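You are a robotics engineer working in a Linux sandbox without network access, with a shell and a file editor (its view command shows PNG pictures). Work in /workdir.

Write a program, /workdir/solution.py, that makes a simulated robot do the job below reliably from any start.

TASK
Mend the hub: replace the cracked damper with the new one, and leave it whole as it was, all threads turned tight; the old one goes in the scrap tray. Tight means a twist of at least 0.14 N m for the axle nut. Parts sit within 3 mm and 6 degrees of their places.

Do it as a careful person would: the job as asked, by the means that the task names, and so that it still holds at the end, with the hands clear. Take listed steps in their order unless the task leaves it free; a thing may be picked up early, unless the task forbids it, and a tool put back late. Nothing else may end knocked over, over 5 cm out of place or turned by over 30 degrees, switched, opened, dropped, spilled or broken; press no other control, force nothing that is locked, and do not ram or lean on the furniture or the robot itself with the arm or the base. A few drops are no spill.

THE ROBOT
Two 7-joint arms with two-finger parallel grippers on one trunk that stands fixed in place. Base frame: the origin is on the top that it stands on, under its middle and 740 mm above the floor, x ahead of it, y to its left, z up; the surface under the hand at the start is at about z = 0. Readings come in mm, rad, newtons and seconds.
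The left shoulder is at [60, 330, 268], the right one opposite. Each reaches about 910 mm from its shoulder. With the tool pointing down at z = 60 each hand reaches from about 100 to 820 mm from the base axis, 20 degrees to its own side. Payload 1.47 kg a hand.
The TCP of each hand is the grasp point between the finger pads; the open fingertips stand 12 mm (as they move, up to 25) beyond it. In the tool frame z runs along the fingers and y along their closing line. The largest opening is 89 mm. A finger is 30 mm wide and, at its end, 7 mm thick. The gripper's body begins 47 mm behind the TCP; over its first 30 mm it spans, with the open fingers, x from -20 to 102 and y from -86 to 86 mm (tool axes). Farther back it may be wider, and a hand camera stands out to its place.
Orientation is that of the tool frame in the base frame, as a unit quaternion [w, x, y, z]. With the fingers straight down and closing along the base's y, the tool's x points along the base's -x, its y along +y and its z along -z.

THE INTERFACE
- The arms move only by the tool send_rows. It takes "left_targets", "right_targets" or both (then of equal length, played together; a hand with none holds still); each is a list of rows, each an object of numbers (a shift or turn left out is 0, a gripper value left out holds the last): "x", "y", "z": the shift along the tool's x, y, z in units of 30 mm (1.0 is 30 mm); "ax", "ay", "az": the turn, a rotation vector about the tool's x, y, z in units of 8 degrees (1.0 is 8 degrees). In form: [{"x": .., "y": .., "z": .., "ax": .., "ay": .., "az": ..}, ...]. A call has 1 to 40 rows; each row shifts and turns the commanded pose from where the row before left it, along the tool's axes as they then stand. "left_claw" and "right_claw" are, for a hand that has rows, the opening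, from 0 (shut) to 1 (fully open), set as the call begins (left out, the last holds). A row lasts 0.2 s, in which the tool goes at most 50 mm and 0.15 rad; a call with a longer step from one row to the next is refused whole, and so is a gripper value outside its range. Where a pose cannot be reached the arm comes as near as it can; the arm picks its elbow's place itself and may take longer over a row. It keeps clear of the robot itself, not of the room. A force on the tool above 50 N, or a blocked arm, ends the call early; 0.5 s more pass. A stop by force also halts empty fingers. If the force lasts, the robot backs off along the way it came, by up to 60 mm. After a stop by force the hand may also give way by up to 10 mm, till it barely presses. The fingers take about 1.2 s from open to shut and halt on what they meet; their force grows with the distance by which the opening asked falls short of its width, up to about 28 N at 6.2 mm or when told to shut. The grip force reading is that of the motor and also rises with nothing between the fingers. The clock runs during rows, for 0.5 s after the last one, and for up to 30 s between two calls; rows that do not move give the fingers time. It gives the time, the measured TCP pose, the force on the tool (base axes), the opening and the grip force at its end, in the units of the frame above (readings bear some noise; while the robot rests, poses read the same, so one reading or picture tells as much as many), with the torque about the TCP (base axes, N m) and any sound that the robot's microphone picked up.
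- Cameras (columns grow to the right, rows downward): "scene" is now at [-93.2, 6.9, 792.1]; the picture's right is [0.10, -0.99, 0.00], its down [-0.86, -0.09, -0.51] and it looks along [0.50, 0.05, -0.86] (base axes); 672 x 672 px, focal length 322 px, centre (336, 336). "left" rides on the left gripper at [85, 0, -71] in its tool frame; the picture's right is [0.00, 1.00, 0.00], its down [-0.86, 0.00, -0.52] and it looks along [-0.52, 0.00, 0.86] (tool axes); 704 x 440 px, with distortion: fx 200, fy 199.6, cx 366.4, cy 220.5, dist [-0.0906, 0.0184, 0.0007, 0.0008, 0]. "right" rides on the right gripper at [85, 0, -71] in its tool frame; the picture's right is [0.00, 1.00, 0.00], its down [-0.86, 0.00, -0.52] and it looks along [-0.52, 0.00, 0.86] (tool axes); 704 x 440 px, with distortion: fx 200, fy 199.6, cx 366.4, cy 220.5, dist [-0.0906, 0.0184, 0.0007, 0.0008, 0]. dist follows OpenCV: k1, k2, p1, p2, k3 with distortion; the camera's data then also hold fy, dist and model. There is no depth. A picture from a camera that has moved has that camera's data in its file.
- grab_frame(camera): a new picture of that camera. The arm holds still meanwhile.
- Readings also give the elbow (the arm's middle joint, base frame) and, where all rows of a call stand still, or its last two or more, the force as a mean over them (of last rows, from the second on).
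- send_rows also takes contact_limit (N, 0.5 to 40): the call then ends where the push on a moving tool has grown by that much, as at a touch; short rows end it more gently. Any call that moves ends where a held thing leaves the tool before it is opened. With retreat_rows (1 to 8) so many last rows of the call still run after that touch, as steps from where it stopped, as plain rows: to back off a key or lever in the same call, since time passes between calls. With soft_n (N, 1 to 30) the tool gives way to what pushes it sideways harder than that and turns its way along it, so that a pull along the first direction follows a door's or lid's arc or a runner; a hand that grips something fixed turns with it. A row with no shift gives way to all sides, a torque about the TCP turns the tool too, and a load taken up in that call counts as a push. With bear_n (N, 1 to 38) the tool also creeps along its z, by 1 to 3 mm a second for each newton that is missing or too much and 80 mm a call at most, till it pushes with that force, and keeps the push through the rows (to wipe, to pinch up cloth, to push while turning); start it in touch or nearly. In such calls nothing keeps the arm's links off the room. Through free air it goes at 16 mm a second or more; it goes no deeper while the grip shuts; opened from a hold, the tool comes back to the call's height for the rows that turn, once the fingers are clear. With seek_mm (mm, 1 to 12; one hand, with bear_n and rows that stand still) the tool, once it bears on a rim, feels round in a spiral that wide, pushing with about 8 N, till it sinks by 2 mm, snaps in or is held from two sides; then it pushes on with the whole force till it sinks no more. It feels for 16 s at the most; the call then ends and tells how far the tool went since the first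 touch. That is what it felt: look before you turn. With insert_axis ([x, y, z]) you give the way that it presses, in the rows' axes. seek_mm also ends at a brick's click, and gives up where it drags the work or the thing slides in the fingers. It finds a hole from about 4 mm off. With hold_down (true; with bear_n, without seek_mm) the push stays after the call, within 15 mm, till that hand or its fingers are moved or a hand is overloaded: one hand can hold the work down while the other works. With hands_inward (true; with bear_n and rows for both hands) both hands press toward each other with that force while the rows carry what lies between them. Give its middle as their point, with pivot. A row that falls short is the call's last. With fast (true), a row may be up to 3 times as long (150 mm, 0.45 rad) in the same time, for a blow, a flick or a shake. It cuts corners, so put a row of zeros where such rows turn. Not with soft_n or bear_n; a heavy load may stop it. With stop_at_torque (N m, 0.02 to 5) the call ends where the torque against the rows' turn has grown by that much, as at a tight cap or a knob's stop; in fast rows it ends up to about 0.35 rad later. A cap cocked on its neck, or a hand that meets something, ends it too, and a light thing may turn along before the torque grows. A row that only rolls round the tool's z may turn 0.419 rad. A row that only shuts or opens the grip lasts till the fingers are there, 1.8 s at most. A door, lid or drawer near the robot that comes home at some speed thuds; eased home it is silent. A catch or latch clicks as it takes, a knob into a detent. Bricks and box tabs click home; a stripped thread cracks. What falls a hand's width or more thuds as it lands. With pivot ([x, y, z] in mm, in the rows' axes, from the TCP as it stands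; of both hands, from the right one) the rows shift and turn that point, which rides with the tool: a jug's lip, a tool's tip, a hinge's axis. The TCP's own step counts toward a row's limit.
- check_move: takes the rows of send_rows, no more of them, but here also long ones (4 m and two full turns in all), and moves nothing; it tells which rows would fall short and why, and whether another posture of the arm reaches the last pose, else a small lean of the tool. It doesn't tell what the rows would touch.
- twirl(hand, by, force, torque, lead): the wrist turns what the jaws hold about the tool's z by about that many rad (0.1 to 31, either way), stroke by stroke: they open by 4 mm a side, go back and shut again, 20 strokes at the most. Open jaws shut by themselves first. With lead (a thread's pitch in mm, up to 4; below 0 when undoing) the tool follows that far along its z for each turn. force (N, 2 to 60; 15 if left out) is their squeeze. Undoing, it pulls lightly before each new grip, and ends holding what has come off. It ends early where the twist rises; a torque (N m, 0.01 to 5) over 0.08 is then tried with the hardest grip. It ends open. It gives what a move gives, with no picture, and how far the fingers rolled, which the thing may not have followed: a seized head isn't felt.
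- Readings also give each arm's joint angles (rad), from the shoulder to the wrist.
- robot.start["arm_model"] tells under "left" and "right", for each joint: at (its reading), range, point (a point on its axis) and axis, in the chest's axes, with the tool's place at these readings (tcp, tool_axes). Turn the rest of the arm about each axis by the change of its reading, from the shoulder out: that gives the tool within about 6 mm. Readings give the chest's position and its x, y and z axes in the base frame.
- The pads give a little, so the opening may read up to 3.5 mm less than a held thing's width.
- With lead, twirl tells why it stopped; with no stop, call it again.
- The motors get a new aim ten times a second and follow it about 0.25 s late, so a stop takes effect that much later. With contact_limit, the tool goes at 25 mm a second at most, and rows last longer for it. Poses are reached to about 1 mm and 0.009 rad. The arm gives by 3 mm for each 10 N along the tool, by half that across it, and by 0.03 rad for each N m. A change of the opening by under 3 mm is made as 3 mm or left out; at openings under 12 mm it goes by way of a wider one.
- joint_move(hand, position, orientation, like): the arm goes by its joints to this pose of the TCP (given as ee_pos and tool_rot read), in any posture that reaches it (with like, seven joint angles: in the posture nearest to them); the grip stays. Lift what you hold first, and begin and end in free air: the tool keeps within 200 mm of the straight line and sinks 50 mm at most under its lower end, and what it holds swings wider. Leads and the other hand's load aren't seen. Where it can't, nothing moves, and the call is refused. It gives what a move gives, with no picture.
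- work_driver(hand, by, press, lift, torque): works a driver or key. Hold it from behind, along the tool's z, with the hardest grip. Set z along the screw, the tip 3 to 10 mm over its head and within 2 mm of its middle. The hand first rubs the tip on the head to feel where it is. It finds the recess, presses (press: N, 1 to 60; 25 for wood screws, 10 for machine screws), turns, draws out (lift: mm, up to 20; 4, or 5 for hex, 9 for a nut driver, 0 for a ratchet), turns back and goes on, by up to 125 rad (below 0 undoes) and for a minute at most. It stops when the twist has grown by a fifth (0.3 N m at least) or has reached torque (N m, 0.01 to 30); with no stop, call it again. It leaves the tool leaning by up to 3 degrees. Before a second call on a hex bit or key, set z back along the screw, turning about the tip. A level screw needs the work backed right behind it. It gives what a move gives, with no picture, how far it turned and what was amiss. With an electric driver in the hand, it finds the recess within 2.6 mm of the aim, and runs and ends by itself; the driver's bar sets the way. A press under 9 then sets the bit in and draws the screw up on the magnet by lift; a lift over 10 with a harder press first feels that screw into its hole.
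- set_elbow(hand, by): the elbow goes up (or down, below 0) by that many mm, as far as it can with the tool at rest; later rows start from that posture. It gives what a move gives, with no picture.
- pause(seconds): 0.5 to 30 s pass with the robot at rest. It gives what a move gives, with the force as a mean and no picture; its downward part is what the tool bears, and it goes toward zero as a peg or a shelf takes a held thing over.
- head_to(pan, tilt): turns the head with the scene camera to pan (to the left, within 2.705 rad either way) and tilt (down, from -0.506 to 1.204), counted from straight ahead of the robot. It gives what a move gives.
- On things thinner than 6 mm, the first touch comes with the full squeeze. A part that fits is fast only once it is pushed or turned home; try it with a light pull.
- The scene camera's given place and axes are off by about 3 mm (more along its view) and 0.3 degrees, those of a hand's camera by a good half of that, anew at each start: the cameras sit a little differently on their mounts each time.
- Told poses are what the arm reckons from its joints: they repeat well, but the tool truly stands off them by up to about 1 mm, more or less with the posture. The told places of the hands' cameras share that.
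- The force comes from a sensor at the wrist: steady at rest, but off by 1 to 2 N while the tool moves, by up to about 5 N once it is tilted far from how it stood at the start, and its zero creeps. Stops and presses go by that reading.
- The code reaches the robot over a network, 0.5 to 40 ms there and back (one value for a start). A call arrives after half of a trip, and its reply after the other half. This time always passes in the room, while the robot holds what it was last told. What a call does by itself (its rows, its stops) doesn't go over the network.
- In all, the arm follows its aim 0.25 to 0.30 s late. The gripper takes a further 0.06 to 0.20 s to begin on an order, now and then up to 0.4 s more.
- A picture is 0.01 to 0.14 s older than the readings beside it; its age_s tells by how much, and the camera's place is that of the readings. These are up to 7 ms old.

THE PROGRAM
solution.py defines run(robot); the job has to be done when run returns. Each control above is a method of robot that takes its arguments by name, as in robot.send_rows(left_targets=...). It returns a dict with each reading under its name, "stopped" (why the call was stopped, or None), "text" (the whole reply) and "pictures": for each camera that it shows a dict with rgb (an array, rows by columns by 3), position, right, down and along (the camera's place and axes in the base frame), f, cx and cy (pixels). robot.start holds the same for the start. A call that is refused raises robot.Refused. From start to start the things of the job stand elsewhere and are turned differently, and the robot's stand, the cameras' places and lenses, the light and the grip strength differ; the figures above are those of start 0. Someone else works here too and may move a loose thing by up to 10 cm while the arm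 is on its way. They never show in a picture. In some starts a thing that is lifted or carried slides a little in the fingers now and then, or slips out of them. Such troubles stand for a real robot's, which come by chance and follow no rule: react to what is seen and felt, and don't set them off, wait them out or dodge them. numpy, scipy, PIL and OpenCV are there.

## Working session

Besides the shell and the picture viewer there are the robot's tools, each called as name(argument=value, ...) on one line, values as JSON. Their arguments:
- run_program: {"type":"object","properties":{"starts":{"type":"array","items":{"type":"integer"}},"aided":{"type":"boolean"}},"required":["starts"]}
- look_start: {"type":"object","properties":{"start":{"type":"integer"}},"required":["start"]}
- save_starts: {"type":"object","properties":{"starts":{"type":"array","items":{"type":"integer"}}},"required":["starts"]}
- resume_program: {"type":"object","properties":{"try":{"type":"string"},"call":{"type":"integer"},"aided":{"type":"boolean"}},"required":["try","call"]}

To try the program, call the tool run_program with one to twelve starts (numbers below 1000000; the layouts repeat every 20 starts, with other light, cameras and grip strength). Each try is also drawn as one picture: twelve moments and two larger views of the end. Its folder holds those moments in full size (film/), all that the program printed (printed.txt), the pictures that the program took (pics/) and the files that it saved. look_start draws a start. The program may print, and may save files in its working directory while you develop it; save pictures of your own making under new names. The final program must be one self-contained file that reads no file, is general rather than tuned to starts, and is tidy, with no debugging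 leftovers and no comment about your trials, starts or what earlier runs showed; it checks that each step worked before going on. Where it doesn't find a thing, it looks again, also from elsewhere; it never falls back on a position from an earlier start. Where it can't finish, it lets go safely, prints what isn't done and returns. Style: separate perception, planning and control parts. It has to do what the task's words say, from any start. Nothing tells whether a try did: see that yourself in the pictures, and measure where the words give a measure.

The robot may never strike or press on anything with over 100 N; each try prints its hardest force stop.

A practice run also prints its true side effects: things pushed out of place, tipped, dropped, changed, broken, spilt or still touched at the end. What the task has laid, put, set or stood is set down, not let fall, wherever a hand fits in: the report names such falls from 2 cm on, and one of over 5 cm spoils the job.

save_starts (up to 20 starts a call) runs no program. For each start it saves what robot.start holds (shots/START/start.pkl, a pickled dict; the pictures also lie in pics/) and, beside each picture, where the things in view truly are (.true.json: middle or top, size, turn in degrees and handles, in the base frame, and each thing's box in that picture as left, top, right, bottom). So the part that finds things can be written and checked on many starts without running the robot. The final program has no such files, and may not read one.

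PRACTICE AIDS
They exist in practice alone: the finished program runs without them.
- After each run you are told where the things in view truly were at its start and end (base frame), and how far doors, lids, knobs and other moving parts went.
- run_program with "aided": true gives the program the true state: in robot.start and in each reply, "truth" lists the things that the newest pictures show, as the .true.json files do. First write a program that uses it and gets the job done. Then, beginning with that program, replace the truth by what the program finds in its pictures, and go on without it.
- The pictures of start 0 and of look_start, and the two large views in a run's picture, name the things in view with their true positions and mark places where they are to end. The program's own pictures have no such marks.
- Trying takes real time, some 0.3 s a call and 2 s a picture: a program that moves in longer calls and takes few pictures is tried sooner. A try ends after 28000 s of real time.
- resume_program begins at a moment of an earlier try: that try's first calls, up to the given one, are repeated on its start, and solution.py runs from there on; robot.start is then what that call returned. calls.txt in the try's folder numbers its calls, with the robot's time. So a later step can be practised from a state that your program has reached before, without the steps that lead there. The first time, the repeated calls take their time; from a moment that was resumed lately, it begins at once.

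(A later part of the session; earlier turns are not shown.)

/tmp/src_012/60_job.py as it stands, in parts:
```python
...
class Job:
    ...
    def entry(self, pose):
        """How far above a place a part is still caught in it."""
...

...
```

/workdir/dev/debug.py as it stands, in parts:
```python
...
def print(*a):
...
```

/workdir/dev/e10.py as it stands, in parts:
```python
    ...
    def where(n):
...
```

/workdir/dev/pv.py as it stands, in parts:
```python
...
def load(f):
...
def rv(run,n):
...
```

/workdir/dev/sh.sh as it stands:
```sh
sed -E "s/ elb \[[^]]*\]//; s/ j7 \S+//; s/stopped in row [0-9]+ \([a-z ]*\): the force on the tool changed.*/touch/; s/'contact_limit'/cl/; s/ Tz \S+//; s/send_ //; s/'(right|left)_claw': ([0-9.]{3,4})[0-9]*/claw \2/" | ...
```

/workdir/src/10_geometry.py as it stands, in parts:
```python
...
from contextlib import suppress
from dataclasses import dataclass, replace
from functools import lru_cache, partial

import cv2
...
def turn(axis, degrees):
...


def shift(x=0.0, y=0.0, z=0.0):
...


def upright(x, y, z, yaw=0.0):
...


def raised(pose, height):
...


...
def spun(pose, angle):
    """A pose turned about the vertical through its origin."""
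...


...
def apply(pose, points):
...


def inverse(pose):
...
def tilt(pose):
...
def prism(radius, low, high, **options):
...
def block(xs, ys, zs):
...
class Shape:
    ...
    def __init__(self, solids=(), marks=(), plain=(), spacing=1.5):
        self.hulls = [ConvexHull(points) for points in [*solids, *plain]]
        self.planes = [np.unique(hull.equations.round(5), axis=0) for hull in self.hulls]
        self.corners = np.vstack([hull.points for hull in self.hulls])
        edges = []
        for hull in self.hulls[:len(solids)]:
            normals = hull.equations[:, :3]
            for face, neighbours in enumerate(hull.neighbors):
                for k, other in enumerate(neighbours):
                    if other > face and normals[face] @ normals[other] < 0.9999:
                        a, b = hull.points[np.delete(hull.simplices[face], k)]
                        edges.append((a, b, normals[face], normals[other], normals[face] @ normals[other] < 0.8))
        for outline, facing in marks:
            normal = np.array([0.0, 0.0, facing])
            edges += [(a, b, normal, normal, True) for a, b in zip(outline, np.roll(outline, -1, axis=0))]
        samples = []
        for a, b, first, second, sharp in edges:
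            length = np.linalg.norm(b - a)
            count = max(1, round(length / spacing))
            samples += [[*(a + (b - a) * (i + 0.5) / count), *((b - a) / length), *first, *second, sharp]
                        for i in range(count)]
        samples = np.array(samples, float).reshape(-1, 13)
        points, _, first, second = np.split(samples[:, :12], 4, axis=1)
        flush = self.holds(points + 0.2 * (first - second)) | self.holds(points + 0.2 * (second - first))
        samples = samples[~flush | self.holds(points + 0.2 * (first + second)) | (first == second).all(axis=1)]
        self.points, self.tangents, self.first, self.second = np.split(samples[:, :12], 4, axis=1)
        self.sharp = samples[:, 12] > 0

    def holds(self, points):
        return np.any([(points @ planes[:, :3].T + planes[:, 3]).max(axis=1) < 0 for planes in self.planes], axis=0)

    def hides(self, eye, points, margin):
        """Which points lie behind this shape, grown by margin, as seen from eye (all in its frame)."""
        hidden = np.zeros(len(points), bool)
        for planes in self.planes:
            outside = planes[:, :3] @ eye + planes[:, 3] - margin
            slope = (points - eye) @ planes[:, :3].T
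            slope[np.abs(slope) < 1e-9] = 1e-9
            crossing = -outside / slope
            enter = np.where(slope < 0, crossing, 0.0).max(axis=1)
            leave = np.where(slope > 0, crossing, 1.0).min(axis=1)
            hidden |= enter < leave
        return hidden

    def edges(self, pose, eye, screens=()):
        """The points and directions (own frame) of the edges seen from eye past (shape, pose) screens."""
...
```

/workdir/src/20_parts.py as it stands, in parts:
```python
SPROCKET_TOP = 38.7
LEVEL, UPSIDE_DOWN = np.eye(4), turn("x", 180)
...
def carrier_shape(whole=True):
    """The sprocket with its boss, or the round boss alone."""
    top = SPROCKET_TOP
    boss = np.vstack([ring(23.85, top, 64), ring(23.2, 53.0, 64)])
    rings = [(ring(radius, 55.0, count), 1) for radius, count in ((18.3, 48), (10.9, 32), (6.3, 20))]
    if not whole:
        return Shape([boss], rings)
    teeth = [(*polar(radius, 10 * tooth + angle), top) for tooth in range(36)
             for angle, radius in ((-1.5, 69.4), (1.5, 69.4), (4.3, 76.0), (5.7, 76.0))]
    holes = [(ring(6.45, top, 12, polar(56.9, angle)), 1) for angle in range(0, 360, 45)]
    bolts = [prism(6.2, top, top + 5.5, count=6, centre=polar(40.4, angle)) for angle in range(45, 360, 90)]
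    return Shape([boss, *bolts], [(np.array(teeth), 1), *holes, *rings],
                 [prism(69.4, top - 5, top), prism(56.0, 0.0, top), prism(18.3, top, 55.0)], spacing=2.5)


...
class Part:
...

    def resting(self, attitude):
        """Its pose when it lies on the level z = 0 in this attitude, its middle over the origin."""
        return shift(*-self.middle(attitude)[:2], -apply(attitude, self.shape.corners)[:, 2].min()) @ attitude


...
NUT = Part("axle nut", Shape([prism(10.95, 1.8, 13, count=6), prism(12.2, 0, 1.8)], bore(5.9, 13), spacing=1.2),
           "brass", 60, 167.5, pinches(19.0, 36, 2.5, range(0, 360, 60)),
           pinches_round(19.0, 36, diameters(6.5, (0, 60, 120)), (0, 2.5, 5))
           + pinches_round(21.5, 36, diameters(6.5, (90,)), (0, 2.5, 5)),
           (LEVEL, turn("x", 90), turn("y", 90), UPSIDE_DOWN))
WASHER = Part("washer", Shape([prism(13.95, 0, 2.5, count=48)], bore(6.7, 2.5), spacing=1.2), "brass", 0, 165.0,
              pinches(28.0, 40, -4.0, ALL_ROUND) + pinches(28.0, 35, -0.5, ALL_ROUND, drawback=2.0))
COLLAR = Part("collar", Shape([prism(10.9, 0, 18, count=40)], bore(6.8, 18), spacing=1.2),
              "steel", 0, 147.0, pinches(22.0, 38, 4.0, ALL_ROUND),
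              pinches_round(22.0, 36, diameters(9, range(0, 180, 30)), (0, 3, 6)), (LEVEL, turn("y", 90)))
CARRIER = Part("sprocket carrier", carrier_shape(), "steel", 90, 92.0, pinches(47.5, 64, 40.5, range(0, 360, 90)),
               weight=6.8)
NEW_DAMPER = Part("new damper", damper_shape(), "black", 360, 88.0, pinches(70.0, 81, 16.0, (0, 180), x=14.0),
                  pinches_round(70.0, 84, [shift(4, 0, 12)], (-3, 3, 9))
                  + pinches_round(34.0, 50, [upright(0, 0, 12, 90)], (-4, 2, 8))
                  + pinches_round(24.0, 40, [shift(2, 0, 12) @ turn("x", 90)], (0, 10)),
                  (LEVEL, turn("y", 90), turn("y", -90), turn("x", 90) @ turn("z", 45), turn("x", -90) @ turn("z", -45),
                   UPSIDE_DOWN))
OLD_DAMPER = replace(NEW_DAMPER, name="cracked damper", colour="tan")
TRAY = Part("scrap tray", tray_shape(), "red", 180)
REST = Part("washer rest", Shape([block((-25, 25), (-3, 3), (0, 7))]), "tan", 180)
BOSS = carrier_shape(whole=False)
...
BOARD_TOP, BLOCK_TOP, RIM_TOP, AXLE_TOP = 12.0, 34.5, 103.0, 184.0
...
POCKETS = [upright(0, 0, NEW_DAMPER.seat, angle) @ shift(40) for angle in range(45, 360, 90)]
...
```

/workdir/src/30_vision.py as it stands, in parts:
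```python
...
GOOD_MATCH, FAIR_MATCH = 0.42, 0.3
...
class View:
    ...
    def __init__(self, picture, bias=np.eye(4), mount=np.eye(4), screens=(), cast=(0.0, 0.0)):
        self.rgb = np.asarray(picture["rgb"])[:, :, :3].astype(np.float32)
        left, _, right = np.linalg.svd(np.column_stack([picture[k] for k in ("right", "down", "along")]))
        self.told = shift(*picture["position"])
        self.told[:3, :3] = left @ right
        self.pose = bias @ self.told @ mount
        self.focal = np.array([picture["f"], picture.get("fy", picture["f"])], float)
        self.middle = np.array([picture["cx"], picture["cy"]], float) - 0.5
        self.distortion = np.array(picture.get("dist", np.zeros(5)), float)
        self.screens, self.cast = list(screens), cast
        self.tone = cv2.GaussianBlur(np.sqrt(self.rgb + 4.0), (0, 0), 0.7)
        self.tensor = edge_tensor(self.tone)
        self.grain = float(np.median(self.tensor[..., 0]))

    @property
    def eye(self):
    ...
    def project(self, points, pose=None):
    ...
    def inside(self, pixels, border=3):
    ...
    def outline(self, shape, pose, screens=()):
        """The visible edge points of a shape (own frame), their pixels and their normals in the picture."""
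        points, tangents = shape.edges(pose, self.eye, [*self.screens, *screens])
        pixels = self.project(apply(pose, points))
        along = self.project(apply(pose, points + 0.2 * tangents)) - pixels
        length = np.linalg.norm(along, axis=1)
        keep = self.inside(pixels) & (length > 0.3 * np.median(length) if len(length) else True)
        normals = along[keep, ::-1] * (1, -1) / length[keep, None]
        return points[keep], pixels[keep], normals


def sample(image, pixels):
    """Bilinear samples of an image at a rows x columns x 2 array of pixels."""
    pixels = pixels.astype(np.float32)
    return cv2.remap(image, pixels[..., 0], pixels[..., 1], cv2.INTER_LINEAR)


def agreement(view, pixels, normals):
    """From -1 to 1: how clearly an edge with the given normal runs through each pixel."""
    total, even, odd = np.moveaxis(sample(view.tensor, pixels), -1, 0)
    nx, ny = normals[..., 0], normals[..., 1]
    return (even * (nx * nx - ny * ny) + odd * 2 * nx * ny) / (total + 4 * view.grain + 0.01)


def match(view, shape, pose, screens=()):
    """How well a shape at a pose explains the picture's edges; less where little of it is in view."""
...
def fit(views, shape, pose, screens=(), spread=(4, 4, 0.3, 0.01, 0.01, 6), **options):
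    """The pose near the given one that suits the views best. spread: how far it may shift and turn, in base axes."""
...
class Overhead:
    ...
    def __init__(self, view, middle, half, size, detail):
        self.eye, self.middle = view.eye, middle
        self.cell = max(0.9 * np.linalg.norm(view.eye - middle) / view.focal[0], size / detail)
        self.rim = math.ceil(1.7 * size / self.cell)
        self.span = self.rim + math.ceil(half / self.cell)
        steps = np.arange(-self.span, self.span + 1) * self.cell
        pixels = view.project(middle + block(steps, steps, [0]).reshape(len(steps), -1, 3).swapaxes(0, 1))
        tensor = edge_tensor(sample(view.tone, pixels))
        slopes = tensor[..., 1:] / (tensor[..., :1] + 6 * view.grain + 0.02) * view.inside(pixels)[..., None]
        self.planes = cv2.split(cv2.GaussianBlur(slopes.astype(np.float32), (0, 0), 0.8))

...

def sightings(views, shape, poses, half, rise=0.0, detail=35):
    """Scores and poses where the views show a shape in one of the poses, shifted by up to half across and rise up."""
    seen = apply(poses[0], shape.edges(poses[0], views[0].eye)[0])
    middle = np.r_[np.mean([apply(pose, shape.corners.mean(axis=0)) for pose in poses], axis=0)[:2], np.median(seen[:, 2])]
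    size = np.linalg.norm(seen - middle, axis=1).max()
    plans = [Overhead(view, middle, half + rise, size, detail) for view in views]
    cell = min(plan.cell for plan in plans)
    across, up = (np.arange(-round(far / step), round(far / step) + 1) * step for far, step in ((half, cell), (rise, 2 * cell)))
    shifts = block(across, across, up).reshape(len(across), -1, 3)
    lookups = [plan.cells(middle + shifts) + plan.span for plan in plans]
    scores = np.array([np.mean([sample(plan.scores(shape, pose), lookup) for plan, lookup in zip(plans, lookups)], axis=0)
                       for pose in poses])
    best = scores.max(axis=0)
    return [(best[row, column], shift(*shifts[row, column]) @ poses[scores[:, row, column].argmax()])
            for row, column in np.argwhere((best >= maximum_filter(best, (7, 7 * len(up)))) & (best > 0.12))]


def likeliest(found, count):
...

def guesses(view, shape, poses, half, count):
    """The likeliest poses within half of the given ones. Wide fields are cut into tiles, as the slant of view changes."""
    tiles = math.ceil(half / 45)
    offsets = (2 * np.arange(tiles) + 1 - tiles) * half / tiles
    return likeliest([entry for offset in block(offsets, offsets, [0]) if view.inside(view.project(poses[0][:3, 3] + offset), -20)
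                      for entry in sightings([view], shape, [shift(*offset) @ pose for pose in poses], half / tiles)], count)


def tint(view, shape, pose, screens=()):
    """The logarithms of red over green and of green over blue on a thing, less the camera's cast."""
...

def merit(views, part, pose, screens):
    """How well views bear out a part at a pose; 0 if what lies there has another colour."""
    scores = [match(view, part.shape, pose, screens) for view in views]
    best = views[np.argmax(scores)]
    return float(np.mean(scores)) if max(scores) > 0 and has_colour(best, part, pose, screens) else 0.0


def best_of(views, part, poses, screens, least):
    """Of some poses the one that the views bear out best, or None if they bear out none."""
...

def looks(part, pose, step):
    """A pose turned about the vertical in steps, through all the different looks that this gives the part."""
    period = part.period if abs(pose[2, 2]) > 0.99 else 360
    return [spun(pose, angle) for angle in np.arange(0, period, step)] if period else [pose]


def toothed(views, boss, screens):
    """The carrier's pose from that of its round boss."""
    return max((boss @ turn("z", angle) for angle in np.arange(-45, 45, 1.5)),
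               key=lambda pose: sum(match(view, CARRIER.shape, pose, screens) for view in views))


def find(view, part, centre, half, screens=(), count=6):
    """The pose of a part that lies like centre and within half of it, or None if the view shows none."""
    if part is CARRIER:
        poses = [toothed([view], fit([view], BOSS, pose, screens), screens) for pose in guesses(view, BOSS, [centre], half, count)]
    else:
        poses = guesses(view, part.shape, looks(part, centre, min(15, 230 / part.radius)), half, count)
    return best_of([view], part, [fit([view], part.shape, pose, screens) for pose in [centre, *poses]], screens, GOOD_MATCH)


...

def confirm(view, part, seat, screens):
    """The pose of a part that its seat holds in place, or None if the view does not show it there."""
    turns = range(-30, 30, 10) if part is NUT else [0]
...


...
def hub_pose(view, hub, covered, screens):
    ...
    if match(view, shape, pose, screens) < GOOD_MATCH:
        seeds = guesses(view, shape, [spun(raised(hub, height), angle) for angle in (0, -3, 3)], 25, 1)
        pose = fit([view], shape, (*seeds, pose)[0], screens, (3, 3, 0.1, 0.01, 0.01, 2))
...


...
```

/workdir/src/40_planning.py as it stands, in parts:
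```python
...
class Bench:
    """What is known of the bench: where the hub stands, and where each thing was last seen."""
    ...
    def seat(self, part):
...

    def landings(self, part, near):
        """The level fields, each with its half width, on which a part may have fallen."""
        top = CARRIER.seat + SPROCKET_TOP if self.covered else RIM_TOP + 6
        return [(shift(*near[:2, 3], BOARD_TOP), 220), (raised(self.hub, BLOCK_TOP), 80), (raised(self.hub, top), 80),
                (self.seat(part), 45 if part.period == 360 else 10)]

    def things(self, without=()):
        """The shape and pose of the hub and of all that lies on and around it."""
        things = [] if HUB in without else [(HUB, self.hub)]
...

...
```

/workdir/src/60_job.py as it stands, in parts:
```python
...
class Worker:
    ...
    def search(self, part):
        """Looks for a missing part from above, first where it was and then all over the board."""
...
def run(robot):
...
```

```bash
cd /workdir && grep -h "out of reach, appr" runs/019_start{13,21,23}/log.txt | grep -v set_e | sed -E "s/F \[.*elb/elb/; s/out of reach, approached as far as the arm can//" | cut -c1-200 | awk 'NR%3==1' | head; grep -m1 -B3 -A3 "meet the other" runs/019_start21/calls.txt | cut -c1-300; echo; awk '/^\[27[0-9]\] locate/{f=1} f' runs/019_start13/log.txt | head -14 | sh dev/sh.sh 170; echo;  awk '/^\[287\] locate/{f=1} f' runs/019_start19/log.txt | head -18 | sh dev/sh.sh 170
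```

```text
[681]    . send_ l 33 {'left_claw': 1.0} (131.6,-189.1,210.9 h-98.8 t0.4) elb [173, 230, 524]  ['left hand : row 23 (row 23: the arm would meet the oth']
[934]    . send_ l 19 {'left_claw': 1.0} (105.7,-118.3,195.6 h-137.3 t0.2) elb [60, 284, 562]  ['left hand : row 15 (row 15: the arm would meet the oth']
[35]    . send_ l 16 {'left_claw': 1.0} (216.2,-148.2,214.5 h-109.7 t0.1) elb [91, 247, 552]  ['left hand : row 8 (row 8: the arm would meet the other']
[86]    . send_ l 14 {'left_claw': 1.0} (215.7,-148.1,214.8 h-110.0 t0.3) elb [90, 247, 552]  ['left hand : row 6 (row 6: the arm would meet the other']
[670]    . send_ r 21  (231.0,-206.9,210.1 h157.6 t4.7) elb [-126, -98, 284]  ['right hand : row 20 (row 20: the arm would meet the ro']

[274] locate axle nut (385.8,-183.0,12.3 h29.9 t0.0) mid [ 385.8 -183.    18.8] up [ 0. -0.  1.] tilt 0 m 0.70 TRUE 386,-183,12/19 h-92 t0 18s
[274] plan (385.8,-183.0,12.3 h29.9 t0.0) None
[274] plan (385.8,-183.0,12.3 h29.9 t0.0) ('right', '(391.9,-186.5,39.0 h-30.1 t0.0)', 19.0, 3.85)
[299]    . r 17 {claw 0.40} (393.4,-187.5,83.9 h-30.2 t0.1) F [0.0, -0.3, -0.2] w 36.1  
[299] look 19 right (392.5,-186.3,83.9 h-30.2 t0.1)
[299] find axle nut near (385.8,-183.0,12.3 h29.9 t0.0) 30 -> (385.9,-183.3,12.3 h27.2 t0.0) m 0.68 tint [0.13 0.57] TRUE 386,-183,12/19 h-92 t0
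[300]    . r 1  (392.2,-188.1,76.5 h-32.8 t0.2) F [-0.2, -0.2, -0.2] w 36.1  
[300] look 20 right (391.3,-186.9,76.5 h-32.8 t0.2)
[300] find axle nut near (385.9,-183.3,12.3 h27.2 t0.0) 30 -> (386.0,-182.7,12.3 h27.5 t0.0) m 0.68 tint [0.12 0.56] TRUE 386,-183,12/19 h-92 t0
[302]    . r 8 {cl: 6} (393.7,-187.5,47.9 h-32.8 t0.2) F [-0.1, -0.5, 1.9] w 36.1 STOP touch
[303]    . r 1  (391.3,-187.7,83.0 h-32.3 t0.4) F [0.0, -0.2, -0.5] w 36.1  
[303] PRINT Mishap: the fingers met something on the way down to the axle nut.
[308]    . r 21 {claw 1.0} (284.3,-241.6,224.8 h90.1 t0.4) F [-0.1, -0.4, -0.2] w 88.9  
[308] look 21 right (283.4,-240.4,224.8 h90.1 t0.4)

[287] locate axle nut (311.4,-129.5,144.0 h29.9 t0.0) mid [ 311.4 -129.5  137.5] up [-0. -0. -1.] tilt 180 m 0.72 TRUE 311,-130,130/137 h-31 t180 18s
[287] plan (311.4,-129.5,144.0 h29.9 t0.0) None
[287] plan (311.4,-129.5,144.0 h29.9 t0.0) None
[287] plan (311.4,-129.5,144.0 h29.9 t0.0) ('right', '(317.8,-140.5,160.2 h-60.1 t45.0)', 21.5, 5.61)
[318]    . l 19  (319.6,401.0,331.3 h-45.0 t0.3) F [0.4, 0.1, -0.1] w 88.8  
[322]    . r 16 {claw 0.40} (332.6,-168.7,192.8 h-60.0 t44.9) F [0.5, 0.6, -0.6] w 35.6  
[322] look 19 right (333.2,-168.3,192.8 h-60.0 t44.9)
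[322] find axle nut near (311.4,-129.5,144.0 h29.9 t0.0) 30 -> (311.2,-128.9,143.9 h29.1 t0.0) m 0.63 tint [0.08 0.45] TRUE 311,-130,130/137 h-31 t180
[323]    . r 1  (328.9,-163.2,186.7 h-60.8 t44.8) F [0.3, 0.0, -0.2] w 35.6  
[323] look 20 right (329.5,-162.8,186.7 h-60.8 t44.8)
[323] find axle nut near (311.2,-128.9,143.9 h29.1 t0.0) 30 -> (310.3,-127.7,143.9 h29.7 t0.0) m 0.64 tint [0.08 0.44] TRUE 311,-130,130/137 h-31 t180
[323] plan (310.3,-127.7,143.9 h29.7 t0.0) None
[323] plan (310.3,-127.7,143.9 h29.7 t0.0) None
[323] plan (310.3,-127.7,143.9 h29.7 t0.0) ('right', '(319.3,-143.6,156.0 h-60.3 t60.0)', 21.5, 6.14)
[333]    . r 5 {claw 0.40} (338.0,-178.0,179.2 h-60.5 t60.0) F [0.4, 0.5, -0.9] w 35.6  
[333] look 21 right (338.6,-177.6,179.2 h-60.5 t60.0)
[333] find axle nut near (310.3,-127.7,143.9 h29.7 t0.0) 30 -> (311.1,-129.6,144.6 h29.2 t0.0) m 0.66 tint [0.13 0.52] TRUE 311,-130,130/137 h-31 t180
[335]    . r 1  (334.4,-173.1,175.1 h-60.6 t59.9) F [0.2, 1.0, -1.0] w 35.6  
```

```bash
cd /workdir && cat > /tmp/a.py <<'E'
exec(open('/workdir/dev/pv.py').read())
import re
def nth(run,pat,k=0):
    n=0; out=[]
    for l in open(f'/workdir/runs/{run}/log.txt'):
        m=re.search(r'look (\d+)',l)
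        if m: n=int(m[1])
        if pat in l: out.append(n)
    return out[k]
ims=[]
for r,pat,k in (('019_start14','suspects sprocket',0),('019_start12','suspects cracked',0),('019_start13','suspects new',0),('019_start20','locate cracked',0),('019_start19','locate axle',1),('019_start18','suspects collar',0)):
    v=rv(r,nth(r,pat,k)); ims.append(cv2.resize(v.rgb.astype(np.uint8),None,fx=.85,fy=.85,interpolation=cv2.INTER_AREA)[:300])
cv2.imwrite('/workdir/pics/m.png',np.vstack([np.hstack(ims[i:i+2]) for i in (0,2,4)])[:,:,::-1])
E
python3 /tmp/a.py
```

```text
(no output)
```

View /workdir/pics/m.png

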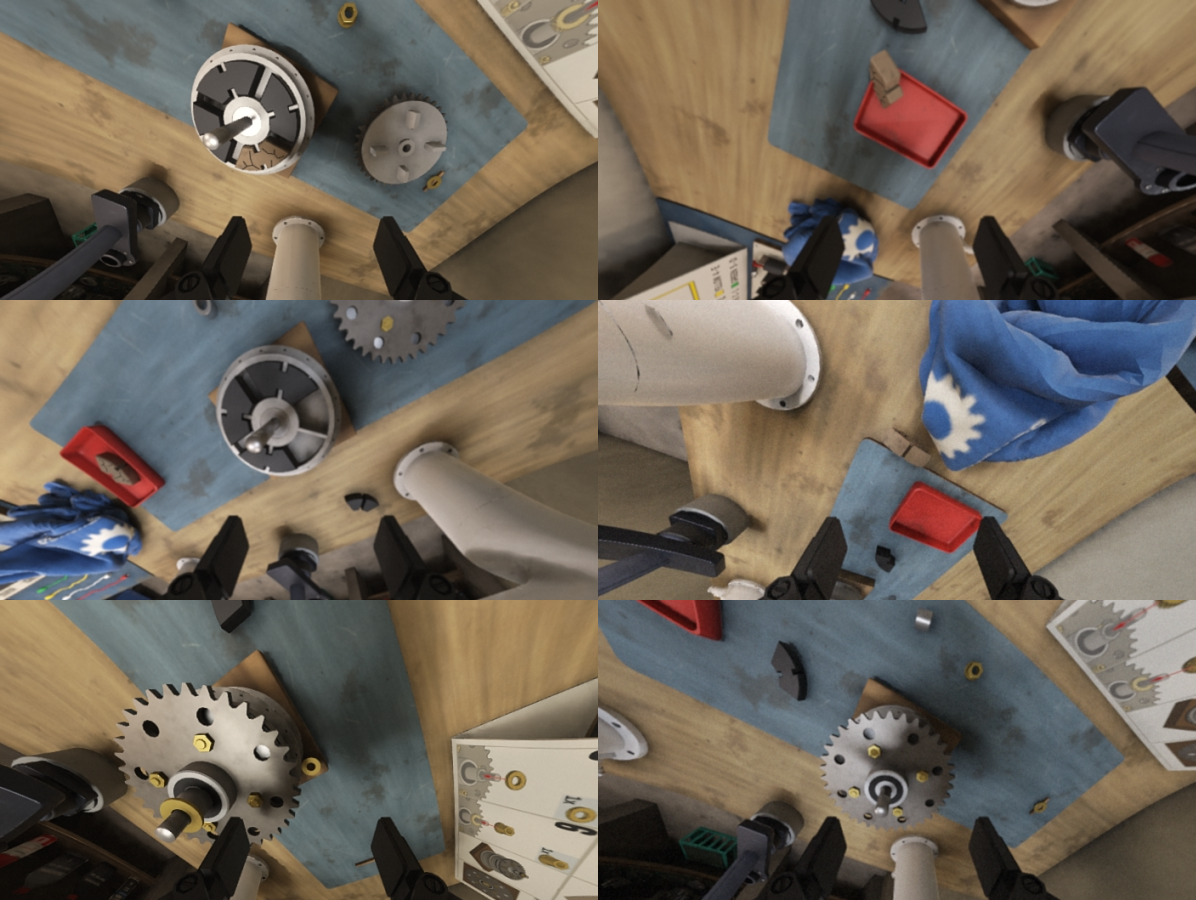

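```bash
cd /workdir && cp -r src /tmp/src_019 && python3 - <<'E'
def sub(f, a, b, n=1):
    s=open(f).read(); assert s.count(a)>=1, (f,a); assert n!=1 or s.count(a)==1,(f,a,s.count(a)); open(f,'w').write(s.replace(a,b))
def between(f, a, b, new):
    s=open(f).read(); i=s.index(a); j=s.index(b,i) if b else len(s); open(f,'w').write(s[:i]+new+s[j:])
g='src/10_geometry.py'
sub(g,'''        self.corners = np.vstack([hull.points for hull in self.hulls])
''','''        self.corners = np.vstack([hull.points for hull in self.hulls])
        self.centres = np.array([hull.points.mean(axis=0) for hull in self.hulls])
        self.radii = np.array([np.linalg.norm(hull.points - hull.points.mean(axis=0), axis=1).max() for hull in self.hulls])
''')
sub(g,'''    def holds(self, points):
        return np.any([(points @ planes[:, :3].T + planes[:, 3]).max(axis=1) < 0 for planes in self.planes], axis=0)
''','''    def holds(self, points, depth=0.0):
        return np.any([(points @ planes[:, :3].T + planes[:, 3]).max(axis=1) < -depth for planes in self.planes], axis=0)
''')
sub(g,'''        hidden = np.zeros(len(points), bool)
        for planes in self.planes:
            outside = planes[:, :3] @ eye + planes[:, 3] - margin
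            slope = (points - eye) @ planes[:, :3].T
            slope[np.abs(slope) < 1e-9] = 1e-9
            crossing = -outside / slope
            enter = np.where(slope < 0, crossing, 0.0).max(axis=1)
            leave = np.where(slope > 0, crossing, 1.0).min(axis=1)
            hidden |= enter < leave
        return hidden
''','''        hidden, sight, centres = np.zeros(len(points), bool), points - eye, self.centres - eye
        along, square = centres @ sight.T, (sight * sight).sum(axis=1)
        share = np.clip(along / square, 0, 1)
        near = (centres * centres).sum(axis=1)[:, None] - share * (2 * along - share * square) < (self.radii[:, None] + 2) ** 2
        for index in np.flatnonzero(near.any(axis=1)):
            planes, rays = self.planes[index], near[index] & ~hidden
            slope = planes[:, :3] @ sight[rays].T + 1e-9
            crossing = (margin - planes[:, :3] @ eye - planes[:, 3])[:, None] / slope
            hidden[rays] = np.where(slope < 0, crossing, 0.0).max(axis=0) < np.where(slope > 0, crossing, 1.0).min(axis=0)
        return hidden
''')
p='src/20_parts.py'
sub(p,'[prism(69.4, top - 5, top), prism(56.0, 0.0, top), prism(18.3, top, 55.0)]','[prism(76.0, top - 5, top), prism(56.0, 0.0, top), prism(18.3, top, 55.0)]')
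sub(p,'''    def resting(self, attitude):''','''    def leanings(self):
        """Attitudes some 30 degrees apart that cover the ways in which it may lean."""
        slopes = range(0, round(max(60, *map(tilt, self.attitudes))) + 1, 30)
        counts = [max(1, round(math.sin(math.radians(slope)) * self.period / 30)) for slope in slopes]
        return [turn("y", slope) @ turn("z", self.period * k / count) for slope, count in zip(slopes, counts) for k in range(count)]

    def resting(self, attitude):''')
v='src/30_vision.py'
sub(v,'def guesses(view, shape, poses, half, count):','def guesses(view, shape, poses, half, count, detail=35):')
sub(v,'for pose in poses], half / tiles)], count)','for pose in poses], half / tiles, 0, detail)], count)')
sub(v,'half, rise=0.0, detail=35):','half, rise, detail):')
between(v,'def find(view','def confirm','''def find(view, part, centre, half, screens=(), count=6, detail=35):
    """The pose of a part that lies like centre and within half of it, or None if the view shows none."""
    if part is CARRIER:
        poses = [toothed([view], fit([view], BOSS, pose, screens), screens) for pose in guesses(view, BOSS, [centre], half, count)]
    else:
        poses = guesses(view, part.shape, looks(part, centre, min(18, 8000 / detail / part.radius)), half, count, detail)
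    poses = [fit([view], part.shape, pose, screens) for pose in [centre, *poses] if not clashes(part, pose, screens)]
    return best_of([view], part, poses, screens, GOOD_MATCH)


def suspects(view, part, fields, screens):
    """Where a view may show a part that lies on any face in one of the (level pose, half width) fields, the likeliest first."""
    poses = [find(view, part, centre @ part.resting(attitude), half, screens, 4, 18)
             for centre, half in fields for attitude in part.attitudes]
    return likeliest([(merit([view], part, pose, screens), pose) for pose in poses if pose is not None], len(poses))


def locate(views, part, suspect, screens):
    """The pose of a part that lies or leans in any way near a suspect, from close views; None if they show none."""
    middle, shape = part.middle(suspect), BOSS if part is CARRIER else part.shape

    def best(attitudes, give):
        spread, seeds = (3, 3, 3, give, give, 6), []
        for attitude in attitudes:
            pose = shift(*middle - part.middle(attitude)) @ attitude
            seeds += sorted(sightings(views, shape, looks(part, pose, 15), 25, 20, 16), key=lambda entry: -entry[0])[:2]
        seeds = likeliest([(score, seed) for score, seed in seeds if not clashes(part, seed, screens)], 6)
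        poses = [fit(views, shape, seed, screens, spread, reaches=(7, 6, 5, 4, 3, 2, 1.5)) for seed in seeds]
        if part is CARRIER:
            poses = [fit(views, part.shape, toothed(views, pose, screens), screens, spread) for pose in poses]
        return best_of(views, part, [pose for pose in poses if not clashes(part, pose, screens)], screens, GOOD_MATCH)

    found = ((best(part.attitudes, 0.01), 0.03), (best(part.leanings(), 10), 0.0))
    return next(iter(likeliest([(merit(views, part, pose, screens) + favour, pose) for pose, favour in found if pose is not None], 1)), None)


''')
sub(v,'''def looks(part, pose, step):
    """A pose turned about the vertical in steps, through all the different looks that this gives the part."""
    period = part.period if abs(pose[2, 2]) > 0.99 else 360
    return [spun(pose, angle) for angle in np.arange(0, period, step)] if period else [pose]
''','''def clashes(part, pose, things):
    """Whether a part at this pose would stick in one of the things."""
    points = apply(pose, part.shape.points[::4])
    return any(shape.holds(apply(inverse(place), points), 2.0).mean() > 0.2 for shape, place in things)


def looks(part, pose, step):
    """A pose turned about the vertical in steps, through all the different looks that this gives the part."""
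    period = part.period if abs(pose[2, 2]) > 0.99 else 360
    middle = shift(*part.middle(pose))
    return [middle @ turn("z", angle) @ inverse(middle) @ pose for angle in np.arange(0, period, step)] if period else [pose]
''')
E
cat > dev/t21.py <<'E'
import os
os.environ['OMP_NUM_THREADS']=os.environ['OPENBLAS_NUM_THREADS']='1'
exec(open('/workdir/dev/pv.py').read()); cv2.setNumThreads(1)
PARTS={p.name:p for p in (NUT,WASHER,COLLAR,CARRIER,NEW_DAMPER,OLD_DAMPER,TRAY,REST)}
TN={'axle nut':'axle nut','washer':'axle washer','collar':'axle collar','sprocket carrier':'sprocket carrier','new damper':'damper','cracked damper':'cracked damper'}
SH=[np.array([60,-330,268.]),np.array([60,330,268.])]
def bench(d):
    b=Bench(d['hub'],SH); b.places={PARTS[n]:q for n,q in d['places'].items()}; b.full_pockets=[POCKETS[i] for i in d['full']]; return b
def truth(vs,part,b):
    for v in vs:
        for t in v.truth:
            if t['name']==TN[part.name] and not (part is NEW_DAMPER and any(np.linalg.norm(NEW_DAMPER.middle(b.hub@q)-t['centre'])<4 for q in b.full_pockets)): return t
def job(f):
    d=pickle.load(open(f,'rb')); run=f.split('/')[-2]; part=PARTS[d['part']]; b=bench(d['bench']); t0=time.time()
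    if 'fields' in d:
        v=rv(run,d['view']); t=truth([v],part,b)
        if t is None or (part is CARRIER and t['tilt']>90 and len(CARRIER.attitudes)==1): return None
        s=suspects(v,part,b.landings(part,d['fields'][0][0]),b.things())
        e=[np.linalg.norm((part.middle(p)-t['centre'])[:2]) for p in s]; ok=bool(e) and e[0]<25
        return ok,f"{run[2:3]}_{run[9:]} v{d['view']} {part.name[:9]} true {t['centre']} t{t['tilt']} far {np.linalg.norm(d['fields'][0][0][:2,3]-t['centre'][:2]):.0f} err {[round(x) for x in e[:5]]} m {[round(merit([v],part,p,b.things()),2) for p in s[:3]]}",time.time()-t0,part.name
    vs=[rv(run,n) for n in d['views']]; t=truth(vs,part,b); p=locate(vs,part,d['suspect'],b.things())
    near=t is not None and np.linalg.norm((part.middle(d['suspect'])-t['centre'])[:2])<30
    if p is None: ok=not near; txt='None'
    else:
        e=np.linalg.norm(part.middle(p)-t['centre']) if t else 99; dt=abs(tilt(p)-t['tilt']) if t else 99
        if part in (WASHER,COLLAR) and t: dt=min(dt,abs(180-tilt(p)-t['tilt']))
        ok=e<3 and dt<6; txt=f"{part.middle(p).round()} t{tilt(p):.0f} e {e:.1f} m {merit(vs,part,p,b.things()):.2f}"
    return ok,f"{run[2:3]}_{run[9:]} v{d['views'][-1]} {part.name[:9]} true {t and t['centre']} t{t and t['tilt']} near {near} -> {txt}",time.time()-t0,part.name
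if __name__=='__main__':
    from multiprocessing import Pool
    import collections
    fs=sorted(glob.glob('/workdir/runs/'+sys.argv[1])); seen=collections.Counter(); keep=[]
    for f in fs:
        k=(f.split('/')[-2],pickle.load(open(f,'rb'))['part']); seen[k]+=1
        if seen[k]<=int(sys.argv[2]): keep.append(f)
    with Pool(2) as P: R=[r for r in P.map(job,keep,1) if r]
    for ok,txt,dt,n in R:
        if not ok or len(sys.argv)>3: print('ok ' if ok else 'BAD',txt)
    print(sum(r[0] for r in R),'of',len(R),{n[:7]:round(np.mean([r[2] for r in R if r[3]==n]),1) for n in {r[3] for r in R}})
E
python3 dev/t21.py '019_*/sus*.pkl' 3
```

```text
BAD 9_12 v41 cracked d true [299.0, 111.0, 45.0] t58 far 55 err [284] m [0.44]
BAD 9_12 v42 cracked d true [299.0, 111.0, 45.0] t58 far 133 err [] m []
BAD 9_12 v43 cracked d true [299.0, 111.0, 45.0] t58 far 143 err [256] m [0.45]
BAD 9_15 v19 washer true [325.0, -438.0, 13.0] t0 far 22 err [] m []
BAD 9_15 v42 cracked d true [421.0, 200.0, 45.0] t142 far 54 err [292, 284, 3, 283, 4] m [0.61, 0.56, 0.54]
BAD 9_15 v71 new dampe true [411.0, -2.0, 24.0] t0 far 2 err [] m []
BAD 9_15 v90 washer true [319.0, -442.0, 13.0] t0 far 44 err [] m []
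BAD 9_16 v33 washer true [322.0, -502.0, 13.0] t0 far 36 err [230] m [0.5]
BAD 9_17 v44 washer true [308.0, -314.0, 13.0] t0 far 36 err [97] m [0.53]
BAD 9_18 v30 collar true [455.0, -105.0, 22.0] t90 far 125 err [167, 171] m [0.7, 0.52]
BAD 9_18 v37 collar true [455.0, -105.0, 22.0] t90 far 178 err [173, 424, 169] m [0.83, 0.48, 0.44]
BAD 9_18 v44 collar true [455.0, -105.0, 22.0] t90 far 191 err [173, 175] m [0.87, 0.46]
BAD 9_20 v51 cracked d true [264.0, 312.0, 17.0] t90 far 12 err [] m []
BAD 9_23 v45 collar true [367.0, -190.0, 21.0] t0 far 146 err [134, 133] m [0.87, 0.46]
BAD 9_23 v50 collar true [367.0, -190.0, 21.0] t0 far 131 err [133, 131] m [0.75, 0.45]
37 of 52 {'sprocke': np.float64(4.0), 'new dam': np.float64(17.0), 'axle nu': np.float64(5.4), 'cracked': np.float64(21.2), 'washer': np.float64(0.3), 'collar': np.float64(2.8)}
```

```bash
cd /workdir && cat > /tmp/a.py <<'E'
exec(open('/workdir/dev/t21.py').read().split("if __name__")[0])
ims=[]
for run,n in (('019_start15',19),('019_start16',33),('019_start15',71),('019_start15',42),('019_start18',30),('019_start12',41)):
    d=pickle.load(open(f'/workdir/runs/{run}/sus{n:03d}.pkl','rb')); part=PARTS[d['part']]; b=bench(d['bench']); v=rv(run,n); t=truth([v],part,b)
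    s=suspects(v,part,b.landings(part,d['fields'][0][0]),b.things())
    im=v.rgb.astype(np.uint8).copy(); c=v.project(t['centre']).astype(int); cv2.circle(im,tuple(map(int,c)),28,(0,255,0),1)
    for p in s[:2]:
        for q in v.outline(part.shape,p,b.things())[1]: im[int(q[1]+.5),int(q[0]+.5)]=(255,0,255)
    P=upright(*t['centre'][:2],12,t['yaw']); P=fit([v],part.shape,P)
    print(run,n,[ps(p) for p in s[:2]],'true-ish',ps(P),round(match(v,part.shape,P,b.things()),2),tint(v,part.shape,P).round(2))
    ims.append(cv2.resize(im,None,fx=.85,fy=.85,interpolation=cv2.INTER_AREA)[:300])
cv2.imwrite('/workdir/pics/m.png',np.vstack([np.hstack(ims[i:i+2]) for i in (0,2,4)])[:,:,::-1])
E
python3 /tmp/a.py
```

```text
019_start15 19 [] true-ish (324.5,-438.1,12.0 h-118.0 t0.0) 0.98 [-0.06  0.14]
019_start16 33 ['(354.8,-274.5,34.5 h-0.1 t0.0)'] true-ish (322.4,-502.6,12.0 h-116.0 t0.0) 0.97 [-0.01  0.13]
019_start15 71 [] true-ish (408.5,-3.1,12.0 h151.6 t0.0) 0.62 [-0.04 -0.07]
019_start15 42 ['(367.3,-86.5,51.5 h170.6 t90.0)', '(368.8,-78.3,57.0 h-54.6 t90.0)'] true-ish (420.2,200.8,12.0 h-23.5 t0.0) 0.4 [0.14 0.19]
019_start18 30 ['(294.9,-152.0,146.9 h0.6 t0.0)', '(288.8,-152.3,157.9 h119.2 t90.0)'] true-ish (456.3,-102.2,12.0 h-164.3 t0.0) 0.32 [-0.06 -0.07]
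019_start12 41 ['(127.3,338.8,34.5 h166.6 t90.0)'] true-ish (299.1,114.2,12.0 h6.7 t0.0) 0.12 [0.14 0.14]
```

View /workdir/pics/m.png

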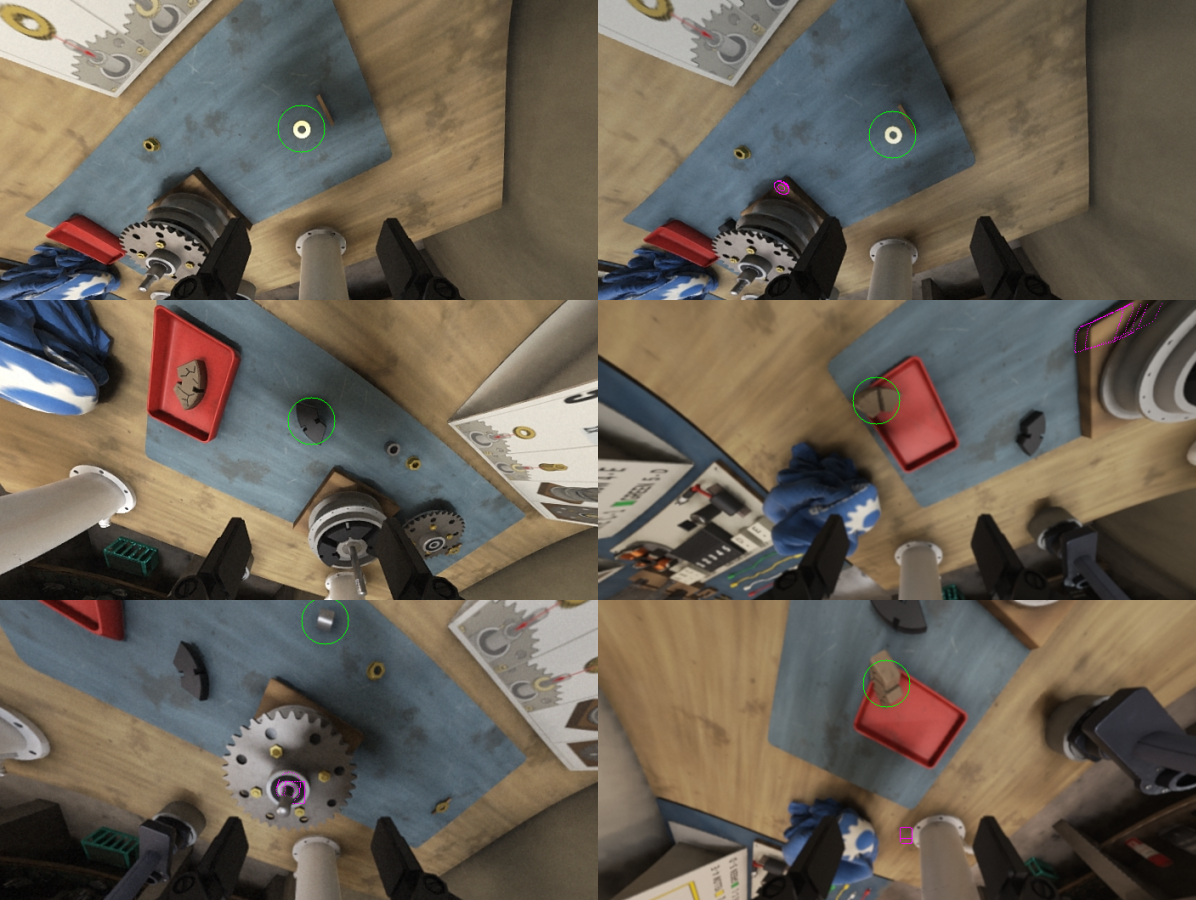

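```bash
cd /workdir && cat > dev/ed.py <<'E'
import os; os.chdir('/workdir')
def sub(f, a, b, n=1):
    s=open(f).read(); assert s.count(a)>=1, (f,a); assert n!=1 or s.count(a)==1,(f,a,s.count(a)); open(f,'w').write(s.replace(a,b))
def between(f, a, b, new):
    s=open(f).read(); i=s.index(a); j=s.index(b,i) if b else len(s); open(f,'w').write(s[:i]+new+s[j:])
g,p,v,l,c,j,d=['src/10_geometry.py','src/20_parts.py','src/30_vision.py','src/40_planning.py','src/50_control.py','src/60_job.py','dev/debug.py']
E
python3 - <<'E'
exec(open('/workdir/dev/ed.py').read())
sub(v,'''        self.grain = float(np.median(self.tensor[..., 0]))
''','''        self.grain = float(np.median(self.tensor[..., 0]))
        self.open = np.ones(self.rgb.shape[:2], np.float32)
''')
sub(v,'''        return points[keep], pixels[keep], normals

''','''        return points[keep], pixels[keep], normals

    def without(self, things):
        """A copy in which the edges of known things are blanked out."""
        view, drawn = copy(self), np.zeros_like(self.open)
        for shape, pose in things:
            others = [thing for thing in things if thing[1] is not pose]
            _, pixels, normals = self.outline(shape, pose, others)
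            for a, b in zip(*(np.round(pixels + step * normals[:, ::-1] * (1, -1)).astype(int).tolist() for step in (-1.5, 1.5))):
                cv2.line(drawn, a, b, 1.0, 2)
        view.open = 1 - drawn
        view.tensor = self.tensor * view.open[..., None]
        return view

''')
sub(v,"* view.inside(pixels)[..., None]","* sample(view.open, pixels)[..., None]")
sub(v,"self.open = np.ones(self.rgb.shape[:2], np.float32)","self.open = np.pad(np.ones(np.subtract(self.rgb.shape[:2], 6), np.float32), 3)")
sub(v,"view.open = 1 - drawn","view.open = self.open * (1 - drawn)")
sub(g,'from dataclasses','from copy import copy\nfrom dataclasses')
between(v,'def guesses(','def merit(','''def guesses(view, shape, poses, half, detail=35):
    """Sightings within half of the given poses. Wide fields are cut into tiles, as the slant of view changes."""
    tiles = math.ceil(half / (45 if detail > 20 else 60))
    offsets = (2 * np.arange(tiles) + 1 - tiles) * half / tiles
    return [entry for offset in block(offsets, offsets, [0]) if view.inside(view.project(poses[0][:3, 3] + offset), -20)
            for entry in sightings([view], shape, [shift(*offset) @ pose for pose in poses], half / tiles, 0, detail)]


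def possible(view, part, found, things, count):
    """The likeliest of some sightings that neither stick in known things nor lie behind them."""
    def seen(pose):
        return (len(view.outline(part.shape, pose, things)[0]) > 0.35 * len(part.shape.edges(pose, view.eye)[0])
                and not clashes(part, pose, things))

    return list(islice(filter(seen, likeliest(found, 200)), count))


def colours_on(view, shape, pose, screens):
    points = view.outline(shape, pose, screens)[0]
    return sample(view.rgb, view.project(apply(pose, 0.8 * points + 0.2 * shape.corners.mean(axis=0)))[None])[0]


def tint(view, shape, pose, screens=()):
    """The logarithms of red over green and of green over blue on a thing, less the camera's cast."""
    colours = np.log(colours_on(view, shape, pose, screens) + 3.0)
    return np.median(colours[:, :2] - colours[:, 1:], axis=0) - view.cast


def has_colour(view, part, pose, screens=()):
    """Whether the thing at a pose has the part's colour. Brass may be bleached by glare."""
    red, yellow = tint(view, part.shape, pose, screens)
    glare = (colours_on(view, part.shape, pose, screens).max(axis=1) > 225).mean() > 0.25
    return {"red": red > 0.45, "brass": yellow > (0.03 if glare else 0.25), "tan": 0.14 < red + yellow < 0.65,
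            "black": red + yellow < 0.14, "steel": red + yellow < 0.4}[part.colour]


''')
sub(g,'from functools import lru_cache, partial','from functools import lru_cache, partial\nfrom itertools import islice')
between(v,'def find(view','def confirm','''def sought(part):
    """The shape to slide over a picture: of the carrier only its round boss."""
    return BOSS if part is CARRIER else part.shape


def settle(views, part, seed, screens, **options):
    """A part's pose, fitted from a sighting."""
    if part is CARRIER:
        boss = fit(views, BOSS, seed, screens, **options)
        seed = max((boss @ turn("z", angle) for angle in np.arange(-45, 45, 1.5)),
                   key=lambda pose: sum(match(view, CARRIER.shape, pose, screens) for view in views))
    return fit(views, part.shape, seed, screens, **options)


def find(view, part, centre, half, screens=(), count=4):
    """The pose of a part that lies like centre and within half of it, or None if the view shows none."""
    found = guesses(view, sought(part), looks(part, centre, 90 if part is CARRIER else min(18, 230 / part.radius)), half)
    seeds = [centre, *possible(view, part, found, screens, count)]
    return best_of([view], part, [settle([view], part, seed, screens) for seed in seeds], screens, GOOD_MATCH)


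def suspects(view, part, fields, things):
    """Where a view may show a fallen part, the likeliest first. A field is a level pose, its half width and attitudes."""
    view, seeds = view.without(things), []
    for centre, half, attitudes in fields:
        found = [entry for attitude in attitudes
                 for entry in guesses(view, sought(part), looks(part, centre @ part.resting(attitude), coarse_step(part)), half, 16)]
        seeds += possible(view, part, found, things, 3 + half // 40)
    poses = [settle([view], part, seed, things, spread=(4, 4, 2, 4, 4, 6), reaches=(5, 4, 3, 2, 1.5)) for seed in seeds]
    rated = [(merit([view], part, pose, things), pose) for pose in poses]
    return likeliest([entry for entry in rated if entry[0] > GOOD_MATCH], 6)


def coarse_step(part):
    return 90 if part is CARRIER else min(24, 550 / part.radius)


def locate(views, part, suspect, things):
    """The pose of a part that lies or leans in any way near a suspect, from close views; None if they show none."""
    views, middle = [view.without(things) for view in views], part.middle(suspect)

    def best(attitudes, give, favour):
        found = []
        for attitude in attitudes:
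            poses = looks(part, shift(*middle - part.middle(attitude)) @ attitude, coarse_step(part))
            found += sorted(sightings(views, sought(part), poses, 25, 20, 16), key=lambda entry: -entry[0])[:1]
        poses = [settle(views, part, seed, things, spread=(3, 3, 3, give, give, 6), reaches=(7, 6, 5, 4, 3, 2, 1.5))
                 for seed in likeliest([entry for entry in found if not clashes(part, entry[1], things)], 6)]
        return [(merit(views, part, pose, things) + favour, pose) for pose in poses if not clashes(part, pose, things)]

    rated = best(part.attitudes, 0.01, 0.03) + best(part.leanings(), 10, 0.0)
    return next(iter(likeliest([entry for entry in rated if entry[0] > 0.47], 1)), None)


''')
between(v,'def toothed','def sought','')
sub(v,"seeds = guesses(view, shape, [spun(raised(hub, height), angle) for angle in (0, -3, 3)], 25, 1)","seeds = likeliest(guesses(view, shape, [spun(raised(hub, height), angle) for angle in (0, -3, 3)], 25), 1)")
between(l,'    def landings','    def things','''    def landings(self, part, near):
        """Where a part that was lost near a place may lie: level poses, each with its half width and the attitudes."""
        below = shift(*near[:2, 3], BOARD_TOP)
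        top = raised(self.hub, CARRIER.seat + SPROCKET_TOP if self.covered else RIM_TOP + 6)
        return [(below, 230, part.attitudes), (below, 110, part.leanings()), (raised(self.hub, BLOCK_TOP), 90, part.attitudes),
                (top, 60, part.leanings()), (self.seat(part), 45 if part.period == 360 else 10, [LEVEL])]

''')
E
python3 dev/t21.py '019_*/sus*.pkl' 3;  python3 dev/t21.py '019_*/loc*.pkl' 3
```

```text
BAD 9_12 v42 cracked d true [299.0, 111.0, 45.0] t58 far 133 err [231, 227, 214] m [0.54, 0.52, 0.45]
BAD 9_12 v43 cracked d true [299.0, 111.0, 45.0] t58 far 143 err [232, 260] m [0.54, 0.43]
BAD 9_15 v42 cracked d true [421.0, 200.0, 45.0] t142 far 54 err [271, 111, 273, 118, 121] m [0.55, 0.48, 0.52]
BAD 9_15 v54 cracked d true [413.0, -4.0, 24.0] t0 far 1 err [250, 250, 103, 224] m [0.52, 0.48, 0.48]
BAD 9_15 v71 new dampe true [411.0, -2.0, 24.0] t0 far 2 err [174, 245, 264, 164] m [0.59, 0.5, 0.43]
BAD 9_15 v90 washer true [319.0, -442.0, 13.0] t0 far 44 err [] m []
BAD 9_17 v27 axle nut true [418.0, -1.0, 22.0] t90 far 6 err [] m []
BAD 9_18 v30 collar true [455.0, -105.0, 22.0] t90 far 125 err [166, 189, 94, 177, 234] m [0.66, 0.56, 0.47]
BAD 9_18 v37 collar true [455.0, -105.0, 22.0] t90 far 178 err [172, 424, 407, 478, 449] m [0.88, 0.48, 0.47]
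BAD 9_18 v44 collar true [455.0, -105.0, 22.0] t90 far 191 err [173, 442, 428] m [0.89, 0.43, 0.43]
BAD 9_23 v45 collar true [367.0, -190.0, 21.0] t0 far 146 err [406, 316, 375, 294, 375] m [0.53, 0.53, 0.53]
41 of 52 {'new dam': np.float64(38.1), 'collar': np.float64(3.2), 'axle nu': np.float64(7.2), 'washer': np.float64(1.4), 'sprocke': np.float64(6.8), 'cracked': np.float64(32.4)}
BAD 9_15 v112 axle nut true [446.0, -191.0, 19.0] t0 near True -> None
50 of 51 {'axle nu': np.float64(4.6), 'new dam': np.float64(14.6), 'sprocke': np.float64(7.4), 'washer': np.float64(1.4), 'cracked': np.float64(16.7), 'collar': np.float64(1.8)}
```

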